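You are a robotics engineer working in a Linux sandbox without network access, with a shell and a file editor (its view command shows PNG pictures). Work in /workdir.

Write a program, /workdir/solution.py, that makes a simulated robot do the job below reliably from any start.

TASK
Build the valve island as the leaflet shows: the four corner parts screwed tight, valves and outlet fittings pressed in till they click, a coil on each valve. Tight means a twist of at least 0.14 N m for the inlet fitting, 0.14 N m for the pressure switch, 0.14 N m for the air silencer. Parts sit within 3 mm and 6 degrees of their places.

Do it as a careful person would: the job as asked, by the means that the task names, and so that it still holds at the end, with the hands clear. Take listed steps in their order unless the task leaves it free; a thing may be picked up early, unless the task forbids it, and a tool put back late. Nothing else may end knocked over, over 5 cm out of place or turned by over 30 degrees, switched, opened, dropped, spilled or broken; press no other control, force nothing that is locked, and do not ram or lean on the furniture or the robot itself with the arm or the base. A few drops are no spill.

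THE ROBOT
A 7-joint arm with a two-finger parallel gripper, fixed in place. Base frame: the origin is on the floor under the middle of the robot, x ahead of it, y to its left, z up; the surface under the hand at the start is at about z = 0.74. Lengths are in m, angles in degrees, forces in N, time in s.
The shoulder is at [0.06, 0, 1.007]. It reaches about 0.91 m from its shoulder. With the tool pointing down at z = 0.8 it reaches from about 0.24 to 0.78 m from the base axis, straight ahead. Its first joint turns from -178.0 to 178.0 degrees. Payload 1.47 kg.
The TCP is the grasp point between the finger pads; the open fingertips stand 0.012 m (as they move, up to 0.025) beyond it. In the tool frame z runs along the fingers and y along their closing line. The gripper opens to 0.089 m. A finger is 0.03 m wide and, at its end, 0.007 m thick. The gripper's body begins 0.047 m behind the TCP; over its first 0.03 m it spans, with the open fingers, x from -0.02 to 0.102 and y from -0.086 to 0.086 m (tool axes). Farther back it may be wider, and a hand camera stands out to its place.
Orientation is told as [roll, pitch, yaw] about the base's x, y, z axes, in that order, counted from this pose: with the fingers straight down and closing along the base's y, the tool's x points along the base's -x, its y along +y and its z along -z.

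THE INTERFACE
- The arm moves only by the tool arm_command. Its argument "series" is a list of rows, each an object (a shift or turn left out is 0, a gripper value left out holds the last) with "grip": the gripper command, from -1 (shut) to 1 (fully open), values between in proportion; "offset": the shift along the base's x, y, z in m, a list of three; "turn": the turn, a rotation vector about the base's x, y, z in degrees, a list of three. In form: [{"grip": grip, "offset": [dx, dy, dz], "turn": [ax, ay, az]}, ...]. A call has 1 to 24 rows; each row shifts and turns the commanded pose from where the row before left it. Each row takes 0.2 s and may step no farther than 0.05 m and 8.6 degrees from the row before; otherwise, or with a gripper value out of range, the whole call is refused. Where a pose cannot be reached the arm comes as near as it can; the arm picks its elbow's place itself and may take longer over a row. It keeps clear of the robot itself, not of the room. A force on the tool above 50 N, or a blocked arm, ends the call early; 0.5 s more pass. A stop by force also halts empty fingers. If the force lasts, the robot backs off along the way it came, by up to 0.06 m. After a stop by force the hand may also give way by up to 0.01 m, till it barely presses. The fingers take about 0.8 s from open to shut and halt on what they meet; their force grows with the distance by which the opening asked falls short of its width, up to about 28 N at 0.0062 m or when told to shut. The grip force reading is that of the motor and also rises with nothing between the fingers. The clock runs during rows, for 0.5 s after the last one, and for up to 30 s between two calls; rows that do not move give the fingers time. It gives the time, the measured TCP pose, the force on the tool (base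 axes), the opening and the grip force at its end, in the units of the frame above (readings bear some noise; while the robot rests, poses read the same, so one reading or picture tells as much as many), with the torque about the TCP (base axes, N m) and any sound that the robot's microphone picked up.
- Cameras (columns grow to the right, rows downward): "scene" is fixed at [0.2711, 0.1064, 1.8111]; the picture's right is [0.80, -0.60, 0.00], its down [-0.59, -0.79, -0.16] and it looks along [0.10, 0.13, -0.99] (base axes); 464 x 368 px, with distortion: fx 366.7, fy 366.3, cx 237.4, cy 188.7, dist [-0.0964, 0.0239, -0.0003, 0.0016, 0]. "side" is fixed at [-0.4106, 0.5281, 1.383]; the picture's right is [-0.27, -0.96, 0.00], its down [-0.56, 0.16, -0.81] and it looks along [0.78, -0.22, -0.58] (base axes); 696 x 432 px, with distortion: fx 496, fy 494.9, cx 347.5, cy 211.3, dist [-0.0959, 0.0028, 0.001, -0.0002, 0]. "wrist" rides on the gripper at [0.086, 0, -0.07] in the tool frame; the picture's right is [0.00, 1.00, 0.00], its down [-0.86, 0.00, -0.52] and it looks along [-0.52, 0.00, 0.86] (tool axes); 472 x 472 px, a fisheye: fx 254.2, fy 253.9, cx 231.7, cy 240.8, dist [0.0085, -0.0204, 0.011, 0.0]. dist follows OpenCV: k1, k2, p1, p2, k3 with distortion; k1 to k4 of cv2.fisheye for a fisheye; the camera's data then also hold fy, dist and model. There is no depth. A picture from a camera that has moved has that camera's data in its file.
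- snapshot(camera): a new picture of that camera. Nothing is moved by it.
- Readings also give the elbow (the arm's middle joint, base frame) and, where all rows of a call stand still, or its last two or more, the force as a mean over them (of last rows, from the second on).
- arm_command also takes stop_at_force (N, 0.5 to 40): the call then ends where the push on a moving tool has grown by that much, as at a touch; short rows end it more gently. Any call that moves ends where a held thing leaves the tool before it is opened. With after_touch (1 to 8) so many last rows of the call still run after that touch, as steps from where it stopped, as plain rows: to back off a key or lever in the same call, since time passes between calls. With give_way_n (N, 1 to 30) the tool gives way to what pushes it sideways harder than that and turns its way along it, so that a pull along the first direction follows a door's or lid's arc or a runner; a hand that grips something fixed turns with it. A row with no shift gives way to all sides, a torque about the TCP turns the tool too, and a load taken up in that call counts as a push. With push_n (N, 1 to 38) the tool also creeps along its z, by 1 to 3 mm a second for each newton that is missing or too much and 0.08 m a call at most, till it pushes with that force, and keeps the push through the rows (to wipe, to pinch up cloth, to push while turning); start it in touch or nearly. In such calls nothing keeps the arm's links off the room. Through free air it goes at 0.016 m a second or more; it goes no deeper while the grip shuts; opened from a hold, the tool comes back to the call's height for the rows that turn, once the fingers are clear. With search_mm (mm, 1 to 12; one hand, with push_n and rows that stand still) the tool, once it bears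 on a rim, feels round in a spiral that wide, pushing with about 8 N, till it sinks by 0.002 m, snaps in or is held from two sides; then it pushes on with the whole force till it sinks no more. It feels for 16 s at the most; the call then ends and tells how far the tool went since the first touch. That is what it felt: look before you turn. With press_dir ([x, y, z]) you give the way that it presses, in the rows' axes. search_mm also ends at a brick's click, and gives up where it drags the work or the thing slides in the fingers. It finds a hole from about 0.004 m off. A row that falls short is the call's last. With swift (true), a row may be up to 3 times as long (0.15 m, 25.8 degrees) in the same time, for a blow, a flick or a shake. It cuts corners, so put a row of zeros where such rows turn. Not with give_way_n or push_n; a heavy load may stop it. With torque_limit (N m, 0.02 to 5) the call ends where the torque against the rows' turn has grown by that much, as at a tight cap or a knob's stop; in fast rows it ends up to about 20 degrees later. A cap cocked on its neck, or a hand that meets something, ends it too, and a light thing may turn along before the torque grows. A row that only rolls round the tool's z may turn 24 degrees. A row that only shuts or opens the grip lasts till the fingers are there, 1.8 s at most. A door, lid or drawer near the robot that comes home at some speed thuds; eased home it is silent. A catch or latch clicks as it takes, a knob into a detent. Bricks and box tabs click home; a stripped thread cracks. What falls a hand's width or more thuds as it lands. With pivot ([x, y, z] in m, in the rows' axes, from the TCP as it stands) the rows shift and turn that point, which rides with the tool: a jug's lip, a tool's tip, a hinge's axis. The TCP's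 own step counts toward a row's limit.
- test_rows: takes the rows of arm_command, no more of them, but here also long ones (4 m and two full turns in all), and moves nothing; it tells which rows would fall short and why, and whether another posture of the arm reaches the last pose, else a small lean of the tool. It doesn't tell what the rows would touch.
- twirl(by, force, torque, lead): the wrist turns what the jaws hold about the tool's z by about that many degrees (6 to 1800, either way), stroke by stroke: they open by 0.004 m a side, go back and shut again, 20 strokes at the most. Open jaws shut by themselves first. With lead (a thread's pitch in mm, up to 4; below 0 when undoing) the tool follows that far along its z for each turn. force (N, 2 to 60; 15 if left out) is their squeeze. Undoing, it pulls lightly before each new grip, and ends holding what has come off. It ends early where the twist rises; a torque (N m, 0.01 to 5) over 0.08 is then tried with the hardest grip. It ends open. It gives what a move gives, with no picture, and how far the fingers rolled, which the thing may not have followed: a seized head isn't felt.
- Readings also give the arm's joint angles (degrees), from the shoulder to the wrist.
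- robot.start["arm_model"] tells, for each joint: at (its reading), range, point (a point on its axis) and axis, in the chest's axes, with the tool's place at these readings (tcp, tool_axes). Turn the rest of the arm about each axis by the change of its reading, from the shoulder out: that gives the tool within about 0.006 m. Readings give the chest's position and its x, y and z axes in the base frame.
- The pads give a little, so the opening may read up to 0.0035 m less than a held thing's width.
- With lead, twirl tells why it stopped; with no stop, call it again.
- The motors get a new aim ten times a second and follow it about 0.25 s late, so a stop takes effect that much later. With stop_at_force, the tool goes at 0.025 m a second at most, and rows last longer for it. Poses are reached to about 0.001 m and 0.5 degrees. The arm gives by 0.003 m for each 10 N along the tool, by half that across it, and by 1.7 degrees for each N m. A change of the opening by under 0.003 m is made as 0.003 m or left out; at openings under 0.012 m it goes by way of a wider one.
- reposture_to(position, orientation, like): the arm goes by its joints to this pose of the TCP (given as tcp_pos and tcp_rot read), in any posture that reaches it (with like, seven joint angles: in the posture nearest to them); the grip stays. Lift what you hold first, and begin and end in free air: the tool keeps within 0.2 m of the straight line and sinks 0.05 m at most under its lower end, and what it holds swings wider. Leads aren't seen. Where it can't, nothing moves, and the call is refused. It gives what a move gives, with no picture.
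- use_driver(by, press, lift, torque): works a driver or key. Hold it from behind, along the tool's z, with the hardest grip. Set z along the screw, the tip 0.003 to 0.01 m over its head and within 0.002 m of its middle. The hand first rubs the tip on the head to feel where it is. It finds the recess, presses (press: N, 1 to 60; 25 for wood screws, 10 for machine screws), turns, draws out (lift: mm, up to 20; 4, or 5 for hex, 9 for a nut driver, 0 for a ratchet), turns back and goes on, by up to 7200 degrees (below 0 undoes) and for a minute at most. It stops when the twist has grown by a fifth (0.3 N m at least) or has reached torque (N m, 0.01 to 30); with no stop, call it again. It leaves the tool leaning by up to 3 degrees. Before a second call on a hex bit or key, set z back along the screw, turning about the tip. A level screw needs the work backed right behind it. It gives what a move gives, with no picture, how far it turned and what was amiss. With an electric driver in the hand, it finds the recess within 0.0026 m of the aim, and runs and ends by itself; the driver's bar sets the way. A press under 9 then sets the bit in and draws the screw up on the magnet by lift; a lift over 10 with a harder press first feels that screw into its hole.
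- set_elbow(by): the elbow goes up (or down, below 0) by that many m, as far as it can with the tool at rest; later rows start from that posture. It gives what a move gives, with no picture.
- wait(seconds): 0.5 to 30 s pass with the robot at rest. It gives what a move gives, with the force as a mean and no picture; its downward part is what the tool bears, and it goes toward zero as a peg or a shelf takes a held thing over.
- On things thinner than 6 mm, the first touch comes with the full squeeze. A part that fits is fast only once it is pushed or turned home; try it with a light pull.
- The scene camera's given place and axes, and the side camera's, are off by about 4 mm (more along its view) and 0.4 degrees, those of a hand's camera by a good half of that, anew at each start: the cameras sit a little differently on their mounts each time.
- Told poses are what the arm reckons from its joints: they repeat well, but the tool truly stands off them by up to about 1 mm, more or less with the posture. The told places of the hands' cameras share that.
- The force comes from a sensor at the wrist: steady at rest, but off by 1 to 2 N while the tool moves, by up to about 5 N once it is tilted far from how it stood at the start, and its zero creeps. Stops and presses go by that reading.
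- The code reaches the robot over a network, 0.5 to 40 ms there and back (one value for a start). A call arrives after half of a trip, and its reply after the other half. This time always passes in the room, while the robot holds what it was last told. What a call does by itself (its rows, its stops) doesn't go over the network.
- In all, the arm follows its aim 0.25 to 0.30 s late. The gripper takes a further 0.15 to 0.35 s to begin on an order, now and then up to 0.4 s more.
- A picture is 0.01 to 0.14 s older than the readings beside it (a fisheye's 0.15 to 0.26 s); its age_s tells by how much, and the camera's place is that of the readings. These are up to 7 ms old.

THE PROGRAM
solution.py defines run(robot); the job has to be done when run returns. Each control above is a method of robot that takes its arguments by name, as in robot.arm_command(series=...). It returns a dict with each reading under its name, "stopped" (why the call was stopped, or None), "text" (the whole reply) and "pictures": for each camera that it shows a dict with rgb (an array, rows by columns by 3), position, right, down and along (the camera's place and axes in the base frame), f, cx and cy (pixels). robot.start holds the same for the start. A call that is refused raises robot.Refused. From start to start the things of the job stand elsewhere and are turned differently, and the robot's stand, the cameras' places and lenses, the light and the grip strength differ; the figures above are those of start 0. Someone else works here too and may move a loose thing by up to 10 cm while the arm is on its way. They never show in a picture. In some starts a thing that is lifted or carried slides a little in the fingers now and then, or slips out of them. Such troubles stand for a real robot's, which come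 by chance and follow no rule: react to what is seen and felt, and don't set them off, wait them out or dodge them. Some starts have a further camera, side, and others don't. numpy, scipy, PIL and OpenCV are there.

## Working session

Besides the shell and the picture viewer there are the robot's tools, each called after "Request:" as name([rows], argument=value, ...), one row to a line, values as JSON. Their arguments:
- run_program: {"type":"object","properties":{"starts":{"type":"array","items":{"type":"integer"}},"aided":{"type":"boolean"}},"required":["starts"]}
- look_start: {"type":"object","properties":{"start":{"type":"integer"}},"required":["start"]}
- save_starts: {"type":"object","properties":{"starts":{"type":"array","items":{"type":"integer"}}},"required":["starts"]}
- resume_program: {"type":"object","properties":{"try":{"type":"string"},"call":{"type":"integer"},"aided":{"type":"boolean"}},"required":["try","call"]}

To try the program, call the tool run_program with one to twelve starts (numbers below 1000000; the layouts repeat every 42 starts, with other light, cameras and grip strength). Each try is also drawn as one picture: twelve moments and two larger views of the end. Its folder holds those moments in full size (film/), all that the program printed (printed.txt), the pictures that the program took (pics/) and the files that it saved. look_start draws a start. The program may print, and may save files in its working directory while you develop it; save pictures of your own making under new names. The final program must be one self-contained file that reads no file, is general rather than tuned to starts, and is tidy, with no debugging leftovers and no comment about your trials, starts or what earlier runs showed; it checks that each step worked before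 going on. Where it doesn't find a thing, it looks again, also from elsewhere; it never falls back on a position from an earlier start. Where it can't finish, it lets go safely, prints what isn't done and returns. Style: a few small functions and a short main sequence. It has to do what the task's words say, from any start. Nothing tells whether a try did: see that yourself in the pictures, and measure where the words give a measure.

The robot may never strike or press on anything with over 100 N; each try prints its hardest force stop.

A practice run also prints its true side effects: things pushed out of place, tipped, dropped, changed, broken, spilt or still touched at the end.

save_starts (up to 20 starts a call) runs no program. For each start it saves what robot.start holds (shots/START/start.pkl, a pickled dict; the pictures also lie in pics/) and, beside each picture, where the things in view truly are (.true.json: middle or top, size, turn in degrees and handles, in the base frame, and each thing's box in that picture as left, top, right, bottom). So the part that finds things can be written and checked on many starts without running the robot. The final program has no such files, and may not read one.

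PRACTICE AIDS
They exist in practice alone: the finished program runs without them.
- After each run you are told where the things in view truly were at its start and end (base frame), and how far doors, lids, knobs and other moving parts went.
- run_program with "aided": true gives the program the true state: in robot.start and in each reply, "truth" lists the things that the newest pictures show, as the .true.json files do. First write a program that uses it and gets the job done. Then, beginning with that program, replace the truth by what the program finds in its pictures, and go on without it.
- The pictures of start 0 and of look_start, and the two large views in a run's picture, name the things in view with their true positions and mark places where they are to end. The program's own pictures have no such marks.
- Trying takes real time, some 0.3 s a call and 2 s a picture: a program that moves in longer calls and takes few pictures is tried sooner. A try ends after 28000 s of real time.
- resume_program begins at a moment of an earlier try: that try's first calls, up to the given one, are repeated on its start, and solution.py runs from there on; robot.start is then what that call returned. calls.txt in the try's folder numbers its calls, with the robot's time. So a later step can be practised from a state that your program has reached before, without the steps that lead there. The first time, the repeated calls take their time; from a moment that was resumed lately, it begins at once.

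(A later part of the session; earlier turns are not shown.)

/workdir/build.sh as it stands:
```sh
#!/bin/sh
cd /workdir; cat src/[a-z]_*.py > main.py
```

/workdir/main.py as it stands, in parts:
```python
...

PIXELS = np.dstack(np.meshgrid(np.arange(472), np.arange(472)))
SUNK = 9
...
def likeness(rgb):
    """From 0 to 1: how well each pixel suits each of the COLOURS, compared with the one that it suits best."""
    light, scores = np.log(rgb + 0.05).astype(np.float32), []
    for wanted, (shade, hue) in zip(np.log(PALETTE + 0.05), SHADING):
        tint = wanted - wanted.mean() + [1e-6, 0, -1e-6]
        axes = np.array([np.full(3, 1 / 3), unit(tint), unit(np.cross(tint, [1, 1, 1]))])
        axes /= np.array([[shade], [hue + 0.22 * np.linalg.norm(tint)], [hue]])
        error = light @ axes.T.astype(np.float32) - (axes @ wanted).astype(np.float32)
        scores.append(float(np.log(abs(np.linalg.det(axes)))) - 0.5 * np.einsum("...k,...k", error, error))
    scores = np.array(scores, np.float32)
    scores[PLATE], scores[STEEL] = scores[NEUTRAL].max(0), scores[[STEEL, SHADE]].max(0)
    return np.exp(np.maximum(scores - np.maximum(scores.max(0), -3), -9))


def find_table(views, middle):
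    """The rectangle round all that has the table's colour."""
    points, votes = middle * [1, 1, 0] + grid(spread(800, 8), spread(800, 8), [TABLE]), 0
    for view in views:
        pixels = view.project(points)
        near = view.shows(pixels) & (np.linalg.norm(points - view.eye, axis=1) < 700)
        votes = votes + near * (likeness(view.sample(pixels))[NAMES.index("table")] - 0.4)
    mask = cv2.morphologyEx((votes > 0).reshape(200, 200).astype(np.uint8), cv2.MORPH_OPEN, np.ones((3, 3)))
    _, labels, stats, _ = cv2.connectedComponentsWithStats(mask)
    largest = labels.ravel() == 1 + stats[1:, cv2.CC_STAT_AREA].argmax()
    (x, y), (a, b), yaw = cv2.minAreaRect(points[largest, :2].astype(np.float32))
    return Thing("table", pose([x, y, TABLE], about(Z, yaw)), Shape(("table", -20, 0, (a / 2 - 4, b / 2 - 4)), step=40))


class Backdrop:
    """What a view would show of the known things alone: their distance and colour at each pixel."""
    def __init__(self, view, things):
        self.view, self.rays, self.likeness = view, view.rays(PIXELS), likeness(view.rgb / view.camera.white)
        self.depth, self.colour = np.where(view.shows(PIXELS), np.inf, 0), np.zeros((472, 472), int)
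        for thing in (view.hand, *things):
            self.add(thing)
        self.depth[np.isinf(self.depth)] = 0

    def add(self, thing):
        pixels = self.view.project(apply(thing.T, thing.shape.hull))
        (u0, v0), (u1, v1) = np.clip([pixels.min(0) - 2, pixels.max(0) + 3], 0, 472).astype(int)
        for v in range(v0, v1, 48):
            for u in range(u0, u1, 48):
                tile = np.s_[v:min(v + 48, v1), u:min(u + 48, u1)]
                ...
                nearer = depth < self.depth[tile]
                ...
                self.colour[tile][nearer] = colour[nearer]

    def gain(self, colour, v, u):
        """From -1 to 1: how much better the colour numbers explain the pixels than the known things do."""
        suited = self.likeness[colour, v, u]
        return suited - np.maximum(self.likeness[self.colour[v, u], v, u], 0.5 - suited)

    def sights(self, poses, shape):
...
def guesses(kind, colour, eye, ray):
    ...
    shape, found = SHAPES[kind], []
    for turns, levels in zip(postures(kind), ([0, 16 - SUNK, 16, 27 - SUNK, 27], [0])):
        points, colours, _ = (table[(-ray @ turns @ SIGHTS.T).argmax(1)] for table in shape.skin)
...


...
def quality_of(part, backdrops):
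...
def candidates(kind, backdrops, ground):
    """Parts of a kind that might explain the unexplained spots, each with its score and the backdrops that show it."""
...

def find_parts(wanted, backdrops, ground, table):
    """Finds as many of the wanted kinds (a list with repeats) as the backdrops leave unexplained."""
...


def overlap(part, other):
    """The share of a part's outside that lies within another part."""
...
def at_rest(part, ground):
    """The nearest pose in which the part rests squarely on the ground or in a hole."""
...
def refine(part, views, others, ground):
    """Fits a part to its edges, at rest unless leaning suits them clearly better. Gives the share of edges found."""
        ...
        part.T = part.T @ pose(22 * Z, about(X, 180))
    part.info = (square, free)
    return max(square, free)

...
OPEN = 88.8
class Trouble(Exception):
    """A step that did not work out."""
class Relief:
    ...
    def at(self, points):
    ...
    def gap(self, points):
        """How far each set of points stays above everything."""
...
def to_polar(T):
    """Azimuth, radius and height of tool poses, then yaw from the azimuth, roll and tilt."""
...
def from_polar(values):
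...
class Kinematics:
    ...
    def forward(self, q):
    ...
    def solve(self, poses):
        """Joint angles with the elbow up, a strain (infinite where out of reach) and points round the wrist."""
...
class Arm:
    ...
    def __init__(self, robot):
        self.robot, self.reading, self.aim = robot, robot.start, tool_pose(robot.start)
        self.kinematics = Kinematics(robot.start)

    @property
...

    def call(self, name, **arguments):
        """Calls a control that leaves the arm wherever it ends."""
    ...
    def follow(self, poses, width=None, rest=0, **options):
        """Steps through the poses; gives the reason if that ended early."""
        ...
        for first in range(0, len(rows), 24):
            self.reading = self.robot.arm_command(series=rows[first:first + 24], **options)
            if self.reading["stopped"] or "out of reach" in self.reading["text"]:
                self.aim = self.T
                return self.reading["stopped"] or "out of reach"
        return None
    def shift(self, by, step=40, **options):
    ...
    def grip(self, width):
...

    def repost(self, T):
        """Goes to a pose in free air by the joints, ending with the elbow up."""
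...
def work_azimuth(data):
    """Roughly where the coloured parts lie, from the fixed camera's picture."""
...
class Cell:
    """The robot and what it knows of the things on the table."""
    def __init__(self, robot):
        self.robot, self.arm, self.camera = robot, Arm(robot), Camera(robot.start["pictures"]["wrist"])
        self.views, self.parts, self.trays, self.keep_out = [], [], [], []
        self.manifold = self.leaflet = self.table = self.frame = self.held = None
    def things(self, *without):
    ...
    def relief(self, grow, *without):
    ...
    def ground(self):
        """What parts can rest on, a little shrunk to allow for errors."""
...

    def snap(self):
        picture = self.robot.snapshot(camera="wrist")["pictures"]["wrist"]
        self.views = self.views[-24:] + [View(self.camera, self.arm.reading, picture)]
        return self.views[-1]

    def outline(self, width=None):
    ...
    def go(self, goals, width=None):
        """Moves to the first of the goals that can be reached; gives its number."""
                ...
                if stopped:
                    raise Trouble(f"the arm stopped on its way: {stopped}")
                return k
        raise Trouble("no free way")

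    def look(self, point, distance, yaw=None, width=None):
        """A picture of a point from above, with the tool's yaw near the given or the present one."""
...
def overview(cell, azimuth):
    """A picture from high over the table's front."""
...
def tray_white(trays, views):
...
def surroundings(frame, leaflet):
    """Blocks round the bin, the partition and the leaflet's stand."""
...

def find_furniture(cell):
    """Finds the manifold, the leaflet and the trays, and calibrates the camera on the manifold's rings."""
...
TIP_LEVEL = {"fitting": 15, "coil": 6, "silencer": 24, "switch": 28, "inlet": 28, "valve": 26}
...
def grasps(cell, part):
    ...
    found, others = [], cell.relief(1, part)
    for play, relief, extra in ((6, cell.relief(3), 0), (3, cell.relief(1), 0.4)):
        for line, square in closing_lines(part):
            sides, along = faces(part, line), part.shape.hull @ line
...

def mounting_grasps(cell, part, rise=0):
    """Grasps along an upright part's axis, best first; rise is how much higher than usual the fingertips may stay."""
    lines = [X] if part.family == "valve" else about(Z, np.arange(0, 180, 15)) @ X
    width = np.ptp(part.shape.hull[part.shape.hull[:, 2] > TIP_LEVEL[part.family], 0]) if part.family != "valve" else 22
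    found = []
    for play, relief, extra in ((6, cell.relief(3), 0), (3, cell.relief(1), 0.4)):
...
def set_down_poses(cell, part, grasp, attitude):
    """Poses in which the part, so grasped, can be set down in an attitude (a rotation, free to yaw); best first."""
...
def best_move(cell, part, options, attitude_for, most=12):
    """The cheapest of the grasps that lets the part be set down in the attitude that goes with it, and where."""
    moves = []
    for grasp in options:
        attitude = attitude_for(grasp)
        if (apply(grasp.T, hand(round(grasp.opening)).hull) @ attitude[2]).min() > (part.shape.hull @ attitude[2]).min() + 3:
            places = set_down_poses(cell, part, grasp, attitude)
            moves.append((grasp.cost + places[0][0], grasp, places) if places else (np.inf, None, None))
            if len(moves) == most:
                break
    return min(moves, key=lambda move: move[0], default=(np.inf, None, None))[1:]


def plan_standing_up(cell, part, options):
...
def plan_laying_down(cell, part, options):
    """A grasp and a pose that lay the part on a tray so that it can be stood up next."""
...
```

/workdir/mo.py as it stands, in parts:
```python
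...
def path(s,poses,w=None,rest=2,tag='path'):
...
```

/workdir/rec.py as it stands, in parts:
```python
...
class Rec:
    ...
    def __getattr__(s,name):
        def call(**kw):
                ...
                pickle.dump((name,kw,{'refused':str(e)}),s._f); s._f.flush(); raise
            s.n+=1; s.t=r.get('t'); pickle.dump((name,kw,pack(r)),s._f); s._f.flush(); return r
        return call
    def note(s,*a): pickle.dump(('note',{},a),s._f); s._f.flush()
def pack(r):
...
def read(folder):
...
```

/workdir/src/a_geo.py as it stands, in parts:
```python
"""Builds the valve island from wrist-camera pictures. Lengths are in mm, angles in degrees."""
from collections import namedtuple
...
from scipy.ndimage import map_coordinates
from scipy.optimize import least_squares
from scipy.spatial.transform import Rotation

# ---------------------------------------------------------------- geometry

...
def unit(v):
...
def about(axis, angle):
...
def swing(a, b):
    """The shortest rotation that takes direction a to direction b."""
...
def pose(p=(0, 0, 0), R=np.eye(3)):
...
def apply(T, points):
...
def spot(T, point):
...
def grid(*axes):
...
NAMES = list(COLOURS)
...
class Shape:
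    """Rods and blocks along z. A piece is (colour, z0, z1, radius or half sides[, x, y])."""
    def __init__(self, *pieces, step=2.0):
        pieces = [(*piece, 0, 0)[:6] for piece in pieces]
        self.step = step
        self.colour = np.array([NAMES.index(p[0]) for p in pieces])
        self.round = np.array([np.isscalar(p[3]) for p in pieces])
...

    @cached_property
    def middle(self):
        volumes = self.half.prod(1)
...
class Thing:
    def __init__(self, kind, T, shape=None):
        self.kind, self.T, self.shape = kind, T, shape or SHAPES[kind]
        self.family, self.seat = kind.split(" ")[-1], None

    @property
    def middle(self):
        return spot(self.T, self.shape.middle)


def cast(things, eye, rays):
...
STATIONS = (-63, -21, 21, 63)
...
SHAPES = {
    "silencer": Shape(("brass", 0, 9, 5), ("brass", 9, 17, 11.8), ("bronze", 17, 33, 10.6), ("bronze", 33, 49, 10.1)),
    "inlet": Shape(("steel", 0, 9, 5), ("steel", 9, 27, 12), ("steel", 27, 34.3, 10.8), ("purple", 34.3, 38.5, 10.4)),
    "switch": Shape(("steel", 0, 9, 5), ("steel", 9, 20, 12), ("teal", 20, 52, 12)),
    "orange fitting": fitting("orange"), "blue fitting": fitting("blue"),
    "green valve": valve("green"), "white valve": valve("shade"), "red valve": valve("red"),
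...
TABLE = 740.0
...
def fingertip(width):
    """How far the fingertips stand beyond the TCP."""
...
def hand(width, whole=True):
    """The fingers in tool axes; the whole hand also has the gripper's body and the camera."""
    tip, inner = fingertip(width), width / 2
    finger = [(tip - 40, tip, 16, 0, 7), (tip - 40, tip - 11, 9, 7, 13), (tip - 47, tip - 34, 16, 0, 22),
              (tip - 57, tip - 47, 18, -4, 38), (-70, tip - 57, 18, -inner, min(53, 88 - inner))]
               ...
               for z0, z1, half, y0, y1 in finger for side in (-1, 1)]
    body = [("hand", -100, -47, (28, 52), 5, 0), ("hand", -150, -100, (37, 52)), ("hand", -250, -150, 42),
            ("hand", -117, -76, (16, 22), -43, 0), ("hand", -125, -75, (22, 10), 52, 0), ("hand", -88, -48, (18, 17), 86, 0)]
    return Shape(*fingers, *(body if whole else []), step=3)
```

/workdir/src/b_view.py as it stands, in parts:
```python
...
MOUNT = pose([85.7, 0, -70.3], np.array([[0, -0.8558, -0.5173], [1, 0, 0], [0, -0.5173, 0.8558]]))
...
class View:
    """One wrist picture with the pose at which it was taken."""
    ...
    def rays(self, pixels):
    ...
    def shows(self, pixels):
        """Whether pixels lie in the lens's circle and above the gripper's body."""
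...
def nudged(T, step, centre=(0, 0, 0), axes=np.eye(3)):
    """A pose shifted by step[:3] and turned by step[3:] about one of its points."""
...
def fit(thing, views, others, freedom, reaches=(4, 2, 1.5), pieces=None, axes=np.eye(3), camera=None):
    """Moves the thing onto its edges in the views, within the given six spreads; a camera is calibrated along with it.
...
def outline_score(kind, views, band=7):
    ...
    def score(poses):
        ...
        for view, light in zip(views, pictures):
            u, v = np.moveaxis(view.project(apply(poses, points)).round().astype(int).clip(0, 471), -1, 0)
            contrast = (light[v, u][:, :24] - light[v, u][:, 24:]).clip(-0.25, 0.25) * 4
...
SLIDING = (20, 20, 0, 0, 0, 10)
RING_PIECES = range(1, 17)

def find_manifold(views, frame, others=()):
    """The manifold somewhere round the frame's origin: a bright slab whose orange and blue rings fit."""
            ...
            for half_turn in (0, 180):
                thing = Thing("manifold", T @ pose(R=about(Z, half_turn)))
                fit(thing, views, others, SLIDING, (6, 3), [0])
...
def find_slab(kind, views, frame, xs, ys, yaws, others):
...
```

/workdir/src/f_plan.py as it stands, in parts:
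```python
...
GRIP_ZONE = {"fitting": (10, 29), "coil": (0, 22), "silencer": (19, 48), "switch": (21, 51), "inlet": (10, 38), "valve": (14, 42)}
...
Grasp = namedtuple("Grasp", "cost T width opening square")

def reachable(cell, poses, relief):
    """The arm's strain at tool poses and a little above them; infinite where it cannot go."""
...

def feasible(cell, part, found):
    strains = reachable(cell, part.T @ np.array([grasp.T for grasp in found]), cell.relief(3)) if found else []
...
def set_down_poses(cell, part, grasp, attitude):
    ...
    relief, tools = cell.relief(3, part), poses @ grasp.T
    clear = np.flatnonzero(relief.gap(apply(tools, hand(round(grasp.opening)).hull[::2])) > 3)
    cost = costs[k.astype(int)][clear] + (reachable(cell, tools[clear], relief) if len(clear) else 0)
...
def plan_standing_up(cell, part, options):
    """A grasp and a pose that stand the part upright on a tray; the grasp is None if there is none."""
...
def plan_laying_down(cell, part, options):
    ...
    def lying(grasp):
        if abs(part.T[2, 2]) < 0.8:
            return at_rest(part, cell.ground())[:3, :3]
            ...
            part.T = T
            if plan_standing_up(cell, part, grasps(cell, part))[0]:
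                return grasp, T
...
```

```bash
cd /workdir && python3 - <<'E'
p='/workdir/src/f_plan.py'; s=open(p).read()
a=s.index("def reachable"); b=s.index("def feasible")
s=s[:a]+'''def backed_off(T, distance):
    """Tool poses moved away from the table, square to the closing line."""
    line = T[..., :3, 1]
    return pose(unit(Z - line * line[..., 2:]) * distance) @ T


def reachable(cell, poses, relief):
    """The arm's strain at tool poses and on the way to them; infinite where it cannot go."""
    _, strain, wrist = cell.arm.kinematics.solve(np.vstack([poses, backed_off(poses, 50)]))
    return np.where(relief.gap(wrist) > 0, strain, np.inf).reshape(2, -1).max(0)


def faces(part, line, square):
    """The points of a part (in its frame) that jaws closing along a line would meet, on either side."""
    low, high = GRIP_ZONE[part.family] if square or part.family == "valve" else (0, 99)
    hull = part.shape.hull[(part.shape.hull[:, 2] >= low) & (part.shape.hull[:, 2] <= high)]
    along = hull @ line
    return hull[along < along.min() + 1.2], hull[along > along.max() - 1.2]


def closing_lines(part):
    """Lines in the part's frame along which the jaws may close, each with whether that makes a square grasp."""
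    up = part.T[2, :3]
    if part.family == "valve":
        square = sorted((line for line in (X, Y) if abs(line @ up) < 0.75), key=lambda line: abs(line @ up))
    elif abs(up[2]) > 0.96:
        return [(line, True) for line in about(Z, np.arange(0, 180, 15)) @ X]
    else:
        square = about(Z, [0, -14, 14]) @ unit(np.cross(up, Z))
    level = about(up, np.arange(0, 180, 15)) @ unit(square[0] - up * (square[0] @ up))
    return [(line, True) for line in square] + [(line, False) for line in level if np.abs(square @ line[:, None]).max() < 0.98]


def grasps_along(part, line, square, play, relief):
    """Grasps that close along one line, open by play on either side and stay clear of the relief."""
    sides, tight = faces(part, line, square), 0.4 * (play < 5)
    middle, width = (sides[0].mean(0) + sides[1].mean(0)) / 2, (sides[1] @ line).max() - (sides[0] @ line).min()
    opening, tip = 2 * (np.abs((part.shape.hull - middle) @ line).max() + play), fingertip(round(width))
    if opening > OPEN:
        return []
    y = part.T[:3, :3] @ line
    z = unit(y * y[2] - Z)
    flip, tilt, slide = grid([0, 180], np.arange(-60, 61, 5 if square else 20), np.arange(-21, 22, 3)).T
    R = np.c_[np.cross(y, z), y, z] @ about(Z, flip) @ about(Y, tilt)
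    T = pose(spot(part.T, middle) - R[:, :, 0] * slide[:, None] - R[:, :, 2] * (tip - 12), R)
    swept = np.vstack([hand(round(opening)).hull[::2], hand(round(width), False).hull[::3]])
    T = backed_off(T, np.maximum(0, 1.5 - relief.gap(apply(T, swept)))[:, None] / -z[2])
    held = np.linalg.inv(T) @ part.T
    contacts = [apply(held, side) for side in sides]
    hold = np.min([np.clip(np.minimum(15 - np.abs(c[..., 0]), tip - c[..., 2]) / 3, 0, 1).mean(1) for c in contacts], 0)
    good = np.flatnonzero((hold > 0.2) & (apply(held, part.shape.hull)[..., 2].min(1) > tip - 56))
    for back in (0, 15, 35) if abs(y[2]) > 0.1 else ():
        good = good[relief.gap(apply(backed_off(T[good], back), swept)) > 1]
    cost = tight + 2 * (0.7 - hold).clip(0) + np.abs(slide) / 80 + np.abs(tilt) / 150 + abs(y[2]) + 0.5 * (not square)
    return [Grasp(cost[k], np.linalg.inv(held[k]), width, opening, square) for k in good]


def grasps(cell, part, only_square=False):
    """Ways to take a part from above as it lies, best first."""
    margins = [(6, cell.relief(3, part)), (3, cell.relief(1, part))]
    return feasible(cell, part, [grasp for line, square in closing_lines(part) if square or not only_square
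                                 for margin in margins for grasp in grasps_along(part, line, square, *margin)])


'''+s[b:]
s=s.replace("if abs(part.T[2, 2]) < 0.8:","if part.T[2, 2] > -0.8:").replace("plan_standing_up(cell, part, grasps(cell, part))[0]","plan_standing_up(cell, part, grasps(cell, part, True))[0]")
s=s.replace("+ 3:\n            places","+ 2.5:\n            places").replace(".hull[::2])) > 3)",".hull[::2])) > 2.4)")
open(p,'w').write(s)
p='/workdir/src/a_geo.py'; s=open(p).read()
a=s.index("    body = ["); b=s.index("    return Shape(*fingers")
s=s[:a]+'''    body = [("hand", -100, -47, (31, 55), 5, 0), ("hand", -150, -100, (42, 57)), ("hand", -250, -150, 52),
            ("hand", -120, -73, (19, 25), -43, 0), ("hand", -125, -75, (22, 10), 52, 0), ("hand", -90, -46, (21, 20), 86, 0)]
'''+s[b:]
s=s.replace("finger = [(tip - 40, tip, 16, 0, 7)","finger = [(tip - 40, tip, 15.3, 0, 7)")
open(p,'w').write(s)
E
./build.sh; python3 t3.py 0 1 5 7
```

```text
0 silencer tilt90 top-177 245 6.5+1.2s stand c2.00 w21/36 sq1 r799 z775 yaw4 roll14 tilt-30 -> r544 z795 yaw289 roll0 tilt60
0 switch tilt90 top-59 960 4.7+0.7s stand c1.51 w24/36 sq1 r741 z771 yaw123 roll-14 tilt-5 -> r543 z814 yaw72 roll0 tilt85
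0 orange fitting tilt90 top-171 62 2.8+7.8s lay c1.13 w31/43 sq0 r543 z771 yaw114 roll0 tilt-20 -> r536 z787 yaw143 roll0 tilt-20
0 orange fitting tilt90 top-88 3 1.8+0.0s lay NONE
0 orange fitting tilt90 top-78 16 2.0+4.6s lay c1.89 w29/35 sq0 r413 z772 yaw191 roll0 tilt-20 -> r533 z788 yaw183 roll-0 tilt-20
0 orange fitting tilt90 top-111 212 2.5+0.8s stand c1.91 w14/26 sq1 r488 z768 yaw250 roll0 tilt55 -> r541 z789 yaw103 roll-0 tilt-35
1 green valve tilt33 top-79 613 3.6+1.0s stand c0.46 w54/66 sq1 r357 z776 yaw130 roll-18 tilt-20 -> r433 z791 yaw294 roll0 tilt9
1 red valve tilt90 top-150 0 0.9+0.0s lay NONE
1 switch tilt90 top-117 2162 3.3+1.1s stand c0.14 w24/36 sq1 r646 z770 yaw64 roll0 tilt-20 -> r544 z796 yaw283 roll-0 tilt70
1 silencer tilt90 top-76 1690 4.5+1.1s stand c0.63 w21/36 sq1 r692 z773 yaw105 roll-14 tilt-20 -> r542 z793 yaw278 roll-0 tilt70
1 blue fitting tilt90 top159 2 2.0+0.0s lay NONE
1 blue fitting tilt90 top-41 68 2.1+10.7s lay c1.00 w31/43 sq0 r402 z766 yaw245 roll0 tilt0 -> r534 z782 yaw231 roll-0 tilt0
5 switch tilt90 top-68 557 3.2+0.8s stand c0.45 w24/36 sq1 r710 z773 yaw113 roll-14 tilt-20 -> r593 z796 yaw281 roll0 tilt70
5 silencer tilt90 top107 1253 3.7+8.2s lay c0.54 w51/63 sq0 r704 z764 yaw212 roll0 tilt0 -> r587 z780 yaw216 roll-0 tilt0
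5 inlet tilt90 top88 20 2.4+4.6s lay c1.31 w41/47 sq0 r704 z773 yaw208 roll0 tilt20 -> r590 z789 yaw268 roll0 tilt20
5 coil tilt90 top-116 2675 4.0+0.9s stand c1.59 w22/34 sq1 r370 z771 yaw67 roll0 tilt-30 -> r505 z786 yaw89 roll0 tilt60
5 blue fitting tilt90 top125 11 2.1+2.1s lay c0.80 w14/20 sq1 r507 z769 yaw305 roll0 tilt-5 -> r590 z785 yaw99 roll-0 tilt-5
5 blue fitting tilt90 top-2 172 1.5+4.3s lay c1.07 w31/43 sq0 r353 z771 yaw238 roll0 tilt-20 -> r421 z787 yaw116 roll0 tilt-20
5 blue fitting tilt90 top101 200 2.5+3.1s lay c0.82 w31/43 sq0 r456 z766 yaw221 roll0 tilt0 -> r586 z782 yaw241 roll0 tilt-0
5 coil tilt90 top-53 1028 3.5+0.8s stand c1.70 w22/34 sq1 r479 z771 yaw305 roll0 tilt-25 -> r507 z786 yaw82 roll0 tilt65
7 green valve tilt0 top84 490 3.4+0.9s stand c0.70 w54/66 sq1 r786 z784 yaw231 roll0 tilt40 -> r578 z793 yaw258 roll0 tilt40
7 green valve tilt0 top46 1000 3.5+1.4s stand c0.26 w54/66 sq1 r751 z783 yaw234 roll-0 tilt20 -> r580 z792 yaw278 roll0 tilt20
7 red valve tilt103 top-142 1249 2.8+1.0s stand c2.05 w54/66 sq1 r493 z775 yaw38 roll-1 tilt-40 -> r585 z784 yaw75 roll0 tilt63
7 white valve tilt90 top-33 154 1.9+2.6s lay c0.96 w54/66 sq1 r618 z779 yaw147 roll0 tilt0 -> r577 z795 yaw133 roll0 tilt-0
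7 switch tilt90 top137 227 3.5+0.7s stand c1.55 w24/30 sq1 r753 z776 yaw317 roll0 tilt-20 -> r646 z794 yaw90 roll0 tilt70
7 silencer tilt0 top-117 1015 8.9+1.6s stand c0.14 w21/36 sq1 r772 z785 yaw205 roll-0 tilt20 -> r645 z801 yaw253 roll0 tilt20
7 coil tilt0 top130 3169 13.4+1.4s stand c0.18 w22/34 sq1 r737 z769 yaw182 roll0 tilt10 -> r578 z785 yaw73 roll0 tilt10
7 coil tilt90 top-47 2722 5.0+1.1s stand c1.61 w22/28 sq1 r508 z771 yaw134 roll0 tilt-25 -> r581 z786 yaw276 roll0 tilt65
7 blue fitting tilt90 top168 162 2.5+13.0s lay c0.79 w14/20 sq1 r453 z771 yaw168 roll0 tilt-10 -> r647 z787 yaw216 roll0 tilt-10
7 orange fitting tilt90 top-156 274 3.0+8.5s lay c0.39 w14/26 sq1 r486 z771 yaw204 roll0 tilt-10 -> r647 z787 yaw226 roll0 tilt-10
```

```bash
cd /workdir && python3 - <<'E'
p='/workdir/src/f_plan.py'; s=open(p).read()
s=s.replace("+ 2.5:\n            places","+ 1.2:\n            places").replace(".hull[::2])) > 2.4)",".hull[::2])) > 1)")
s=s.replace("""        attitude = attitude_for(grasp)
        if (apply(grasp.T, hand(round(grasp.opening)).hull) @ attitude[2]).min() > (part.shape.hull @ attitude[2]).min() + 1.2:
            places = set_down_poses(cell, part, grasp, attitude)
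            moves.append((grasp.cost + places[0][0], grasp, places) if places else (np.inf, None, None))
            if len(moves) == most:
                break
""","""        attitude = attitude_for(grasp)
        room = (apply(grasp.T, hand(round(grasp.opening)).hull) @ attitude[2]).min() - (part.shape.hull @ attitude[2]).min()
        lean = np.degrees(np.arccos(np.clip(-attitude[2] @ grasp.T[:3, 2], -1, 1)))
        if room > 1.2 and lean < 73:
            ranked.append((grasp.cost + max(0, 4 - room) / 8 + max(0, lean - 55) / 40, grasp, attitude))
    for cost, grasp, attitude in sorted(ranked, key=lambda entry: entry[0])[:most]:
        places = set_down_poses(cell, part, grasp, attitude)
        moves += [(cost + places[0][0], grasp, places)] if places else []
""").replace("    moves = []\n    for grasp in options:","    ranked, moves = [], []\n    for grasp in options:")
s=s.replace("def mounting_grasps(cell, part, rise=0):","def mounting_grasps(cell, part):").replace("best first; rise is how much higher than usual the fingertips may stay.","best first.")
s=s.replace("((6, cell.relief(3), 0), (3, cell.relief(1), 0.4)):\n        for y","((6, cell.relief(3, part), 0), (3, cell.relief(1, part), 0.4)):\n        for y")
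s=s.replace("""    width = np.ptp(part.shape.hull[part.shape.hull[:, 2] > TIP_LEVEL[part.family], 0]) if part.family != "valve" else 22
""","""    width = np.ptp(part.shape.hull[part.shape.hull[:, 2] > TIP_LEVEL[part.family], 0])
""")
s+='''

def plan_move(cell, part, seat=None):
    """A grasp, and the pose in which to set the part down unless it can go straight to its seat; no grasp if stuck."""
    if seat is not None and part.T[2, 2] > 0.995:
        for grasp in mounting_grasps(cell, part):
            if seat_poses(cell, part, grasp, seat):
                return grasp, None
    options = grasps(cell, part)
    grasp, T = plan_standing_up(cell, part, options)
    return (grasp, T) if grasp else plan_laying_down(cell, part, options)


def seat_poses(cell, part, grasp, seat):
    """Poses of the part in its seat (in the manifold's frame) that leave room for the hand, best first."""
    yaws = np.arange(0, 360, 15) if part.family != "valve" else np.zeros(1)
    poses, relief = seat @ pose(R=about(Z, yaws)), cell.relief(1, part)
    tools = cell.manifold.T @ poses @ grasp.T
    strain = reachable(cell, tools, relief)
    for play, extra in ((2.5, np.inf), (4.5, 0.5), (6.5, 0.3)):
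        strain += np.where(relief.gap(apply(tools, hand(round(grasp.width + 2 * play)).hull)) > 2, 0, extra)
    lens = spot(np.linalg.inv(cell.manifold.T) @ tools, MOUNT[:3, 3])
    cost = strain + np.linalg.norm(lens[:, :2], axis=1) / 400
    return [poses[k] for k in np.argsort(cost) if cost[k] < np.inf]
'''
open(p,'w').write(s)

p='/workdir/src/a_geo.py'; s=open(p).read()
s=s.replace("""        pieces = [(*piece, 0, 0)[:6] for piece in pieces]
        self.step = step
""","""        self.pieces = pieces = [(*piece, 0, 0)[:6] for piece in pieces]
        self.step = step
""").replace('''    @cached_property
    def middle(self):''','''    def plus(self, other, at):
        """This shape with another one standing at a point of it."""
        moved = [(colour, z0 + at[2], z1 + at[2], size, x + at[0], y + at[1]) for colour, z0, z1, size, x, y in other.pieces]
        return Shape(*self.pieces, *moved, step=self.step)

    @cached_property
    def middle(self):''').replace('self.family, self.seat = kind.split(" ")[-1], None','self.family = kind.split(" ")[-1]')
s=s.replace("from scipy.optimize import least_squares\n","")
s=s.replace("# ---------------------------------------------------------------- geometry","def log(*a): pass  #DEV\n# ---------------------------------------------------------------- geometry")
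open(p,'w').write(s)

p='/workdir/src/b_view.py'; s=open(p).read()
s=s.replace("def find_manifold(views, frame, others=()):","def find_manifold(views, frame, shape, others=()):").replace('thing = Thing("manifold", T @ pose(R=about(Z, half_turn)))','thing = Thing("manifold", T @ pose(R=about(Z, half_turn)), shape)')
open(p,'w').write(s)

p='/workdir/src/c_find.py'; s=open(p).read()
s=s.replace("([0, 16 - SUNK, 16, 27 - SUNK, 27], [0])","([0, 16 - SUNK, 16, 27 - SUNK, 27, 60.5], [0])")
a=s.index("def find_parts"); b=s.index("def overlap")
s=s[:a]+'''def find_parts(wanted, backdrops, ground, table, others, expected=None):
    """Finds as many of the wanted kinds (a list with repeats) as the backdrops leave unexplained."""
    def rank(option):
        return -option[0] * (2 if expected is not None and np.linalg.norm(option[1].middle - expected) < 15 else 1)

    wanted, found = list(wanted), []
    options = [option for kind in sorted(set(wanted)) for option in candidates(kind, backdrops, ground)]
    for _, part, near in sorted(options, key=rank):
        on_table = (np.abs(spot(np.linalg.inv(table.T), part.middle)) < table.shape.half[0])[:2].all()
        if part.kind in wanted and on_table and quality_of(part, near) > 0.25 and all(overlap(part, o) < 0.2 for o in others + found):
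            part.quality = quality_of(part, near)  #DEV
            refine(part, [backdrop.view for backdrop in near], [*backdrops[0].things, *found], ground)
            found.append(part)
            wanted.remove(part.kind)
            for backdrop in backdrops if wanted else []:
                backdrop.add(part)
    return found


'''+s[b:]
s=s.replace("    part.info = (square, free)\n","    part.info = (square, free)  #DEV\n")
s=s.replace("""        self.view, self.rays, self.likeness = view, view.rays(PIXELS), likeness(view.rgb / view.camera.white)
""","""        self.view, self.things = view, things
        self.rays, self.likeness = view.rays(PIXELS).astype(np.float32), likeness(view.rgb / view.camera.white)
""").replace("""        self.depth, self.colour = np.where(view.shows(PIXELS), np.inf, 0), np.zeros((472, 472), int)
""","""        self.depth, self.colour = np.where(view.shows(PIXELS), np.inf, 0), np.zeros(PIXELS.shape[:2], np.uint8)
""").replace("np.meshgrid(np.arange(472), np.arange(472))","np.meshgrid(np.arange(472), np.arange(386))").replace("likeness(view.rgb / view.camera.white)","likeness(view.rgb[:386] / view.camera.white)")
s=s.replace("np.clip([pixels.min(0) - 2, pixels.max(0) + 3], 0, 472)","np.clip([pixels.min(0) - 2, pixels.max(0) + 3], 0, PIXELS[-1, -1] + 1)").replace(".round().astype(int).clip(0, 471)",".round().astype(int).clip(0, PIXELS[-1, -1])")
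s=s.replace("    return np.exp(np.maximum(scores - np.maximum(scores.max(0), -3), -9))\n","    return (255 * np.exp(np.maximum(scores - np.maximum(scores.max(0), -3), -9))).astype(np.uint8)\n").replace("From 0 to 1: how well each pixel","From 0 to 255: how well each pixel").replace('[NAMES.index("table")] - 0.4)','[NAMES.index("table")] - 100.0)')
s=s.replace("""        suited = self.likeness[colour, v, u]
        return suited - np.maximum(self.likeness[self.colour[v, u], v, u], 0.5 - suited)
""","""        suited = self.likeness[colour, v, u] / 255
        return suited - np.maximum(self.likeness[self.colour[v, u], v, u] / 255, 0.5 - suited)
""")
open(p,'w').write(s)

p='/workdir/src/d_arm.py'; s=open(p).read()
s=s.replace("""        self.kinematics = Kinematics(robot.start)
""","""        self.kinematics, self.heard = Kinematics(robot.start), ""
""").replace("""            self.reading = self.robot.arm_command(series=rows[first:first + 24], **options)
""","""            self.reading = self.robot.arm_command(series=rows[first:first + 24], **options)
            self.heard += self.reading["text"].partition("heard")[2].split("\\n")[0]
""").replace('''    def call(self, name''','''    @property
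    def force(self):
        return np.array(self.reading.get("mean force", self.reading["contact_force"]))

    def call(self, name''').replace('''    def repost(self, T):''','''    def raise_elbow(self):
        """Undoes the elbow's drift to the side."""
        q = self.kinematics.solve(self.aim[None])[0]
        sag = self.kinematics.forward(q)[1][0, 3, 2] - self.reading["elbow"][2] * 1000
        if sag > 12:
            aim = self.aim
            self.call("set_elbow", by=min(0.3, sag / 1000))
            log("elbow", round(sag), self.reading["joint angles"][2], (self.T - aim)[:3, 3].round(1))  #DEV
            self.follow([aim], rest=2)

    def repost(self, T):''')
open(p,'w').write(s)

p='/workdir/src/e_world.py'; s=open(p).read()
s=s.replace('''    def snap(self):
        picture = self.robot.snapshot(camera="wrist")["pictures"]["wrist"]
        self.views = self.views[-24:] + [View(self.camera, self.arm.reading, picture)]
        return self.views[-1]
''','''    def backdrop(self, view, *without):
        return Backdrop(view, [self.table, *self.things(*without), *self.keep_out])

    def snap(self):
        return View(self.camera, self.arm.reading, self.robot.snapshot(camera="wrist")["pictures"]["wrist"])
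''').replace("self.views, self.parts, self.trays, self.keep_out = [], [], [], []","self.parts, self.trays, self.keep_out = [], [], []")
s=s.replace('''                    raise Trouble(f"the arm stopped on its way: {stopped}")
''','''                    raise Trouble(f"the arm stopped on its way: {stopped}")
                self.arm.raise_elbow()
''')
a=s.index("def find_furniture")
s=s[:a]+'''def find_furniture(cell, guess):
    """Finds the manifold (searching from an azimuth), the leaflet, the trays and the table. Gives the views taken."""
    shape = cell.manifold.shape if cell.manifold else SHAPES["manifold"]
    for azimuth in guess + np.array([0, 25, -25, 50, -50]):
        frame, views = pose(from_polar([azimuth, 460, 0, 0, 0, 0])[:3, 3], about(Z, azimuth - 90)), [overview(cell, azimuth)]
        quality, manifold = find_manifold(views, frame, shape)
        log("manifold", round(quality, 2), manifold.T[:3, 3].round(1))  #DEV
        if quality > 0.3:
            break
    else:
        raise Trouble("the manifold was not found")
    azimuth = to_polar(manifold.T)[0]
    views += [overview(cell, azimuth + offset) for offset in (-40, -15, 15, 40)]
    frame = pose(manifold.T[:3, 3] * [1, 1, 0], about(Z, azimuth - 90))
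    yaws, span = np.arange(-44, 45, 4), np.arange(-210, 211, 14)
    leaflet = find_slab("leaflet", views, frame, span, np.arange(40, 310, 14), yaws, [manifold])
    trays = [find_slab("tray", views, frame, side * np.arange(170, 450, 14), span, yaws, [manifold, leaflet]) for side in (-1, 1)]
    left, right = (tray.T[:3, 3] for tray in trays)
    cell.manifold, cell.leaflet, cell.trays, cell.frame = manifold, leaflet, trays, pose(left * [1, 1, 0], swing(X, unit(right - left)))
    cell.camera.white = tray_white(trays, views)
    cell.table, cell.keep_out = find_table(views, manifold.T[:3, 3]), surroundings(cell.frame, leaflet)
    return views


def calibrate(cell, views):
    """Corrects the camera's told pose on the manifold's rings, seen in the given views and from three sides."""
    manifold, azimuth = cell.manifold, to_polar(cell.manifold.T)[0]
    close = [cell.look(manifold.T[:3, 3] - about(Z, azimuth + yaw) @ X * 15, 180, azimuth + yaw) for yaw in (60, 180, 300)]
    for pieces, reaches in (([0], (6, 3)), (RING_PIECES, (4, 2, 1.5, 1.5))):
        quality = fit(manifold, views + close, cell.things(manifold), SLIDING, reaches, pieces, camera=cell.camera)
    if quality < 0.3:
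        raise Trouble("the camera could not be calibrated")


def survey(cell, wanted, views):
    """Looks over the trays and the table round them and finds the wanted parts."""
    yaw = np.degrees(np.arctan2(*cell.frame[1::-1, 1])) + 180
    left, right = (tray.T[:3, 3] for tray in cell.trays)
    places = [(left, 150), (left, -50), (0.65 * left + 0.35 * right, -50), (0.65 * left + 0.35 * right, 110),
              (0.35 * left + 0.65 * right, 110), (0.35 * left + 0.65 * right, -50), (right, -50), (right, 170)]
    close = [cell.look(point + cell.frame[:3, 1] * back, 250, yaw, OPEN) for point, back in places]
    cell.parts = []
    for thing in (cell.manifold, *cell.trays):
        fit(thing, views + close, cell.things(thing), (3, 3, 0, 0, 0, 1), (3, 1.5), RING_PIECES if thing is cell.manifold else None)
    cell.parts = find_parts(wanted, [cell.backdrop(view) for view in close], cell.ground(), cell.table, [])
    log("survey", len(cell.parts), "of", len(wanted), [(p.kind, p.middle.round().tolist(), round(p.T[2, 2], 2), round(p.quality, 2)) for p in cell.parts])  #DEV
'''
open(p,'w').write(s)
E
cat > src/g_job.py <<'E'


# ---------------------------------------------------------------- taking and setting down

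def lower(cell, goal, force, step=12):
    """Moves straight to a tool pose unless something is met; gives how far short of it the tool ended."""
    arm = cell.arm
    twist = Rotation.from_matrix(goal[:3, :3] @ arm.aim[:3, :3].T).as_rotvec(degrees=True)
    way = (goal - arm.aim)[:3, 3]
    n = int(max(np.linalg.norm(way) / step, np.linalg.norm(twist) / 4)) + 1
    shares = np.arange(1, n + 1)[:, None] / n
    stopped = arm.follow(nudged(arm.aim, shares * np.r_[way, twist]), rest=2, stop_at_force=force)
    if stopped and arm.width < 5:
        raise Trouble("the part slipped out")
    return np.linalg.norm((goal - arm.T)[:3, 3]) if stopped else 0


def steer(cell, goal):
    """Brings the measured tool pose onto a goal close by."""
    arm = cell.arm
    for _ in range(3):
        if np.linalg.norm(apply(goal, 45 * np.array([Z, X])) - apply(arm.T, 45 * np.array([Z, X])), axis=1).max() < 0.4:
            break
        arm.follow([goal @ np.linalg.inv(arm.T) @ arm.aim], rest=2)
        log("  steer", (arm.T - goal)[:3, 3].round(2), Rotation.from_matrix(arm.T[:3, :3] @ goal[:3, :3].T).as_rotvec(degrees=True).round(2))  #DEV


def find_again(cell, part, views):
    """Updates a part's pose from fresh views and gives how far it is from where it was thought to be."""
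    others = [other for other in cell.parts if other is not part]
    found = find_parts([part.kind], [cell.backdrop(view, part) for view in views], cell.ground(), cell.table, others, part.middle)
    if not found:
        raise Trouble(f"the {part.kind} is not where it was")
    T, before = found[0].T, apply(part.T, part.shape.hull)
    if part.family == "coil" and T[:3, 2] @ part.T[:3, 2] < 0 and abs(T[2, 2]) < 0.8:
        T = T @ pose(22 * Z, about(X, 180))
    if part.family != "valve":
        T[:3, :3] = swing(part.T[:3, 2], T[:3, 2]) @ part.T[:3, :3]
    part.T = T
    moved = np.linalg.norm(apply(T, part.shape.hull) - before, axis=1).max()
    log("  seen", part.kind, part.T[:3, 3].round(1), "up", round(T[2, 2], 3), "moved", round(moved, 1), "q", round(found[0].quality, 2), np.round(found[0].info, 2))  #DEV
    return moved


def take(cell, part, grasp):
    """Looks at the part from close by and grasps it. Gives False if it lies otherwise than the grasp was planned for."""
    arm, goal = cell.arm, part.T @ grasp.T
    polar = to_polar(goal)
    views = [cell.look(part.middle, 150, polar[0] + polar[3], grasp.opening)]
    cell.go([backed_off(goal, 45)], grasp.opening)
    views.append(cell.snap())
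    if find_again(cell, part, views) > 4:
        return False
    goal = part.T @ grasp.T
    fit(part, views, cell.things(part), (1, 1, 0.6, 0.3, 0.3, 2), (1.5, 1.5))
    goal = backed_off(pose((part.T @ grasp.T - goal)[:3, 3] * [1, 1, 0]) @ goal, 0)
    arm.follow([backed_off(goal, 42)], rest=2)
    short = lower(cell, goal @ np.linalg.inv(backed_off(goal, 42)) @ backed_off(goal, 42) @ np.linalg.inv(arm.T) @ arm.aim if 0 else goal, 6)
    if short > 3:
        raise Trouble("the fingers met something beside the part")
    steer(cell, goal if not short else backed_off(arm.T, 0.7))
    arm.grip(0)
    arm.follow([], rest=2)
    log("  grip", round(arm.width, 1), "for", round(grasp.width, 1), "short", round(short, 1), "F", arm.force)  #DEV
    if arm.width < 5 or (grasp.square and abs(arm.width - grasp.width) > 4.5):
        raise Trouble(f"the {part.kind} was not grasped as planned")
    held = np.linalg.inv(cell.snap().hand.T) @ part.T
    log("  held off", (held - np.linalg.inv(grasp.T))[:3, 3].round(2))  #DEV
    if grasp.square:
        held = nudged(held, np.zeros(6))
        held[:3, :3] = swing(held[:3, :3] @ grasp.T[:3, 1], Y) @ held[:3, :3]
        held[1, 3] = np.linalg.inv(grasp.T)[1, 3]
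    cell.held = Thing(part.kind, held)
    cell.parts.remove(part)
    return True


def lift(cell, distance=30):
    if lower(cell, backed_off(cell.arm.aim, distance), 25, 20) > 3:
        raise Trouble("the hand is held back")


def let_go(cell, opening):
    """Opens the jaws and rises; what they held counts as a loose part again."""
    part = Thing(cell.held.kind, cell.arm.T @ cell.held.T)
    cell.parts.append(part)
    cell.held = None
    cell.arm.grip(opening)
    cell.arm.follow([], rest=2)
    lift(cell, 45)
    return part


def look_in_hand(cell, view):
    """Updates the held part's pose in the jaws; gives how far it has slid."""
    part, tool = Thing(cell.held.kind, view.hand.T @ cell.held.T), view.hand.T
    others, before = [cell.table, *cell.things()], apply(part.T, part.shape.hull)
    quality = fit(part, [view], others, (0.3, 0.3, 0.3, 0.2, 0.4, 0.2), (2, 1.5), axes=tool[:3, :3])
    loose = Thing(part.kind, view.hand.T @ cell.held.T)
    free = fit(loose, [view], others, (4, 0.3, 4, 0.2, 6, 0.2), (6, 3, 1.5, 1.5), axes=tool[:3, :3])
    for name, q, p in (("tight", quality, part), ("free", free, loose)):  #DEV
        d = np.linalg.inv(tool) @ p.T  #DEV
        log("  in hand", name, round(q, 2), (d - cell.held.T)[:3, 3].round(2), Rotation.from_matrix(d[:3, :3] @ cell.held.T[:3, :3].T).as_rotvec(degrees=True).round(1))  #DEV
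    if free > quality + 0.15:
        part = loose
    cell.held.T = np.linalg.inv(tool) @ part.T
    return np.linalg.norm(apply(part.T, part.shape.hull) - before, axis=1).max()


def set_down(cell, T, grasp):
    """Carries the held part to a pose on a tray and leaves it there."""
    cell.go([backed_off(T @ np.linalg.inv(cell.held.T), 22)])
    if grasp.square:
        look_in_hand(cell, cell.snap())
    goal = T @ np.linalg.inv(cell.held.T)
    if not lower(cell, pose(4 * Z) @ goal, 4):
        steer(cell, pose(4 * Z) @ goal)
        lower(cell, pose(-12 * Z) @ cell.arm.aim, 3, 0.8)
    log("  set down", (cell.arm.T - goal)[:3, 3].round(1), "F", cell.arm.force)  #DEV
    part = let_go(cell, grasp.opening)
    part.T = at_rest(part, cell.ground())


# ---------------------------------------------------------------- mounting

SEATS = [("silencer", -113, 40, -SUNK), ("silencer", 113, 40, -SUNK), ("inlet", -113, -40, -SUNK), ("switch", 113, -40, -SUNK),
         *[("orange fitting", x, 52, -SUNK) for x in STATIONS],
         *[(f"{colour} valve", x, 0, -SUNK) for colour, x in zip(("green", "white", "green", "red"), STATIONS)],
         *[("coil", x, 12, 33.5) for x in STATIONS], *[("blue fitting", x, -52, -SUNK) for x in STATIONS]]
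ENTRY = {"coil": 26.5}


def locate_manifold(cell, views):
    """Fits the manifold to its rings in close views."""
    manifold = cell.manifold
    before, manifold.T = manifold.T, pose(manifold.T[:3, 3] * [1, 1, 0] + (TABLE + 27) * Z, manifold.T[:3, :3])
    load = [Thing("hand", view.hand.T @ cell.held.T, cell.held.shape) for view in views[-1:] if cell.held]
    quality = fit(manifold, views, cell.things(manifold) + load, (3, 3, 0.7, 0, 0, 1.5), (5, 2, 1.5, 1.5), RING_PIECES)
    log("  manifold", round(quality, 2), (manifold.T - before)[:3, 3].round(2), "yaw", round(np.degrees((manifold.T[:3, :3] @ before[:3, :3].T)[1, 0]), 2))  #DEV
    if quality < 0.35:
        manifold.T = before
        raise Trouble("the manifold is not where it was")


def height(cell, seat):
    """How far the held part stands above its seat."""
    return (cell.arm.T @ cell.held.T - cell.manifold.T @ seat)[2, 3]


def state(cell, seat, zero):  #DEV
    R = cell.arm.T[:3, :3]  #DEV
    return f"h {height(cell, seat):.2f} off {(R.T @ (cell.arm.T @ cell.held.T - cell.manifold.T @ seat)[:3, 3])[:2].round(2)} F {(R.T @ (cell.arm.force - zero)).round(1)} {cell.arm.heard}"  #DEV


def enter(cell, seat):
    """Brings the held part over its seat and lowers it into the mouth. Gives the force reading of the free hand."""
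    arm, entry = cell.arm, ENTRY.get(cell.held.family, SUNK)

    def above(h):
        return pose(h * Z) @ cell.manifold.T @ seat @ np.linalg.inv(cell.held.T)

    polar = to_polar(above(0))
    locate_manifold(cell, [cell.look(spot(cell.manifold.T, seat[:3, 3] * [0.7, 0.7, 0]), 165, polar[0] + polar[3])])
    cell.go([above(entry + 25)])
    lower(cell, above(entry + 4), 4)
    view = cell.snap()
    locate_manifold(cell, [view])
    look_in_hand(cell, view)
    for offset in (0, 0), (0.9, 0), (-0.9, 0), (0, 0.9), (0, -0.9), (1.8, 0), (-1.8, 0), (1, 1), (-1, 1), (1, -1), (-1, -1):
        steer(cell, above(entry + 2) @ pose([*offset, 0]))
        arm.follow([], rest=3)
        zero, arm.heard = arm.force, ""
        lower(cell, pose(-(entry + 3) * Z) @ arm.aim, 4, 1 if entry < 20 else 2)
        arm.follow([], rest=3)
        log("  touch", offset, state(cell, seat, zero))  #DEV
        if height(cell, seat) < entry - 1.2:
            return zero
        cell.snap()  #DEV
        arm.shift(Z * (entry + 2 - height(cell, seat)), rest=2)
    raise Trouble(f"the {cell.held.kind} did not go in")


def press_home(cell, seat, zero):
    arm = cell.arm
    for force in (15, 28, 36):
        arm.shift((arm.force - zero) * [0.15, 0.15, 0], rest=3)
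        log("  eased", state(cell, seat, zero))  #DEV
        lower(cell, pose(-(height(cell, seat) + force / 3 + 2) * Z) @ arm.aim, force, 1)
        arm.follow([], rest=3)
        log("  press", force, state(cell, seat, zero))  #DEV
        if arm.heard:
            return
    raise Trouble(f"the {cell.held.kind} did not click")


def screw_tight(cell, seat):
    for _ in range(4):
        reading = cell.arm.call("twirl", by=1800, force=20, torque=0.2, lead=2.0)
        log("  twirl", state(cell, seat, 0), reading["joint angles"], [line for line in reading["text"].split("\n") if line.split(":")[0] in ("fingers rolled", "strokes", "stopped", "heard")])  #DEV
        if "torque" in (reading["stopped"] or ""):
            return
    raise Trouble(f"the {cell.held.kind} did not come tight")


def check_seated(cell, part, seat):
    """Looks whether a part that has been let go sits in its seat."""
    view = cell.snap()
    locate_manifold(cell, [view])
    wanted = cell.manifold.T @ seat
    part.T = wanted
    quality = fit(part, [view], [cell.table, *cell.things(part)], (0.3, 0.3, 4, 0.5, 0.5, 0.5), (5, 2, 1.5))
    log("  seated", round(quality, 2), (part.T - wanted)[:3, 3].round(2))  #DEV
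    if quality < 0.3 or abs((part.T - wanted)[2, 3]) > 2:
        raise Trouble(f"the {part.kind} is not seated")


def mount(cell, kind, at):
    """Fetches a part of a kind, standing it up on a tray first where need be, and mounts it at a place of the manifold."""
    seat = pose(at)
    for _ in range(10):
        parts = sorted((part for part in cell.parts if part.kind == kind), key=lambda part: -round(part.T[2, 2], 1))
        if not parts:
            raise Trouble(f"no {kind} was found")
        neighbours = [other for other in cell.parts if other not in parts and any(np.linalg.norm(other.middle - p.middle) < 70 for p in parts)]
        for part in parts + neighbours:
            grasp, place = plan_move(cell, part, seat if part in parts else None)
            if grasp:
                break
        else:
            raise Trouble(f"no way to take a {kind}")
        log(" plan", part.kind, part.middle.round(), "cost", round(grasp.cost, 2), grasp.square, round(grasp.opening), to_polar(part.T @ grasp.T).round(), "->", place is not None and to_polar(place @ grasp.T).round())  #DEV
        if not take(cell, part, grasp):
            continue
        lift(cell)
        if place is None:
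            break
        set_down(cell, place, grasp)
    else:
        raise Trouble(f"no {kind} could be stood up")
    seat = seat_poses(cell, part, grasp, seat)[0]
    zero = enter(cell, seat)
    if part.family in ("valve", "fitting"):
        press_home(cell, seat, zero)
    elif part.family != "coil":
        screw_tight(cell, seat)
    part = let_go(cell, grasp.width + 7)
    check_seated(cell, part, seat)
    cell.parts.remove(part)
    cell.manifold.shape = cell.manifold.shape.plus(part.shape, at)
E
python3 - <<'E'
p='/workdir/src/g_job.py'; s=open(p).read()
a=s.index("    goal = part.T @ grasp.T\n    fit(part"); b=s.index("    if short > 3:")
s=s[:a]+'''    level = (part.T @ grasp.T)[2, 3]
    fit(part, views, cell.things(part), (1, 1, 0.6, 0.3, 0.3, 2), (1.5, 1.5))
    goal = part.T @ grasp.T
    goal[2, 3] = (goal[2, 3] + level) / 2
    lower(cell, backed_off(goal, 35), 6)
    short = lower(cell, goal, 6)
'''+s[b:]
s=s.replace("        held = nudged(held, np.zeros(6))\n","")
open(p,'w').write(s)
E
cat > solution.py <<'E'
import sys; sys.path.insert(0,'/workdir')
import main
from main import *
from rec import Rec
import time,pickle,os,traceback
def run(robot):
    robot=Rec(robot); t0=time.time(); f=open('log.txt','w')
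    def log(*a): print(f'[{robot.n} {robot.t:.0f}]',*a,file=f,flush=True)
    main.log=log
    cell=Cell(robot); arm=cell.arm
    guess=work_azimuth(robot.start['pictures']['scene'])
    arm.shift(Z*max(0,1070-arm.T[2,3])); arm.repost(from_polar([guess,410,1090,90,0,0]))
    views=find_furniture(cell,guess); calibrate(cell,views)
    survey(cell,[s[0] for s in SEATS],views)
    for kind,*at in SEATS[4:]+SEATS[:4]:
        robot.save(cell)
        log('MOUNT',kind,at,'real',round(time.time()-t0))
        try: mount(cell,kind,at)
        except Trouble as e:
            log('TROUBLE',e); print(kind,e); break
    print('t',robot.t,'real',round(time.time()-t0),'cpu',round(time.process_time()))
E
python3 - <<'E'
p='/workdir/rec.py'; s=open(p).read()
s=s.replace("s.n=0\n","s.n=0; s.t=0\n").replace("s.t=r.get('t');","s.t=r.get('t',s.t);")
s=s.replace("    def note(s","""    def save(s,cell):
        r,cell.robot,cell.arm.robot=cell.robot,None,None
        s.note('cell',s.n,pickle.dumps(cell)); cell.robot=cell.arm.robot=r
    def note(s""")
open(p,'w').write(s)
p='/workdir/src/a_geo.py'; s=open(p).read()
s=s.replace('''    def plus(self''','''    def __getstate__(self): return {k: v for k, v in self.__dict__.items() if k not in ("skin", "hull")}  #DEV
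    def plus(self''')
open(p,'w').write(s)
E
./build.sh; python3 -c "import main"; (sleep 100; top -b -n 1 | head -15 > /tmp/top.txt) > /dev/null 2>&1 &
```

```text
(no output)
```

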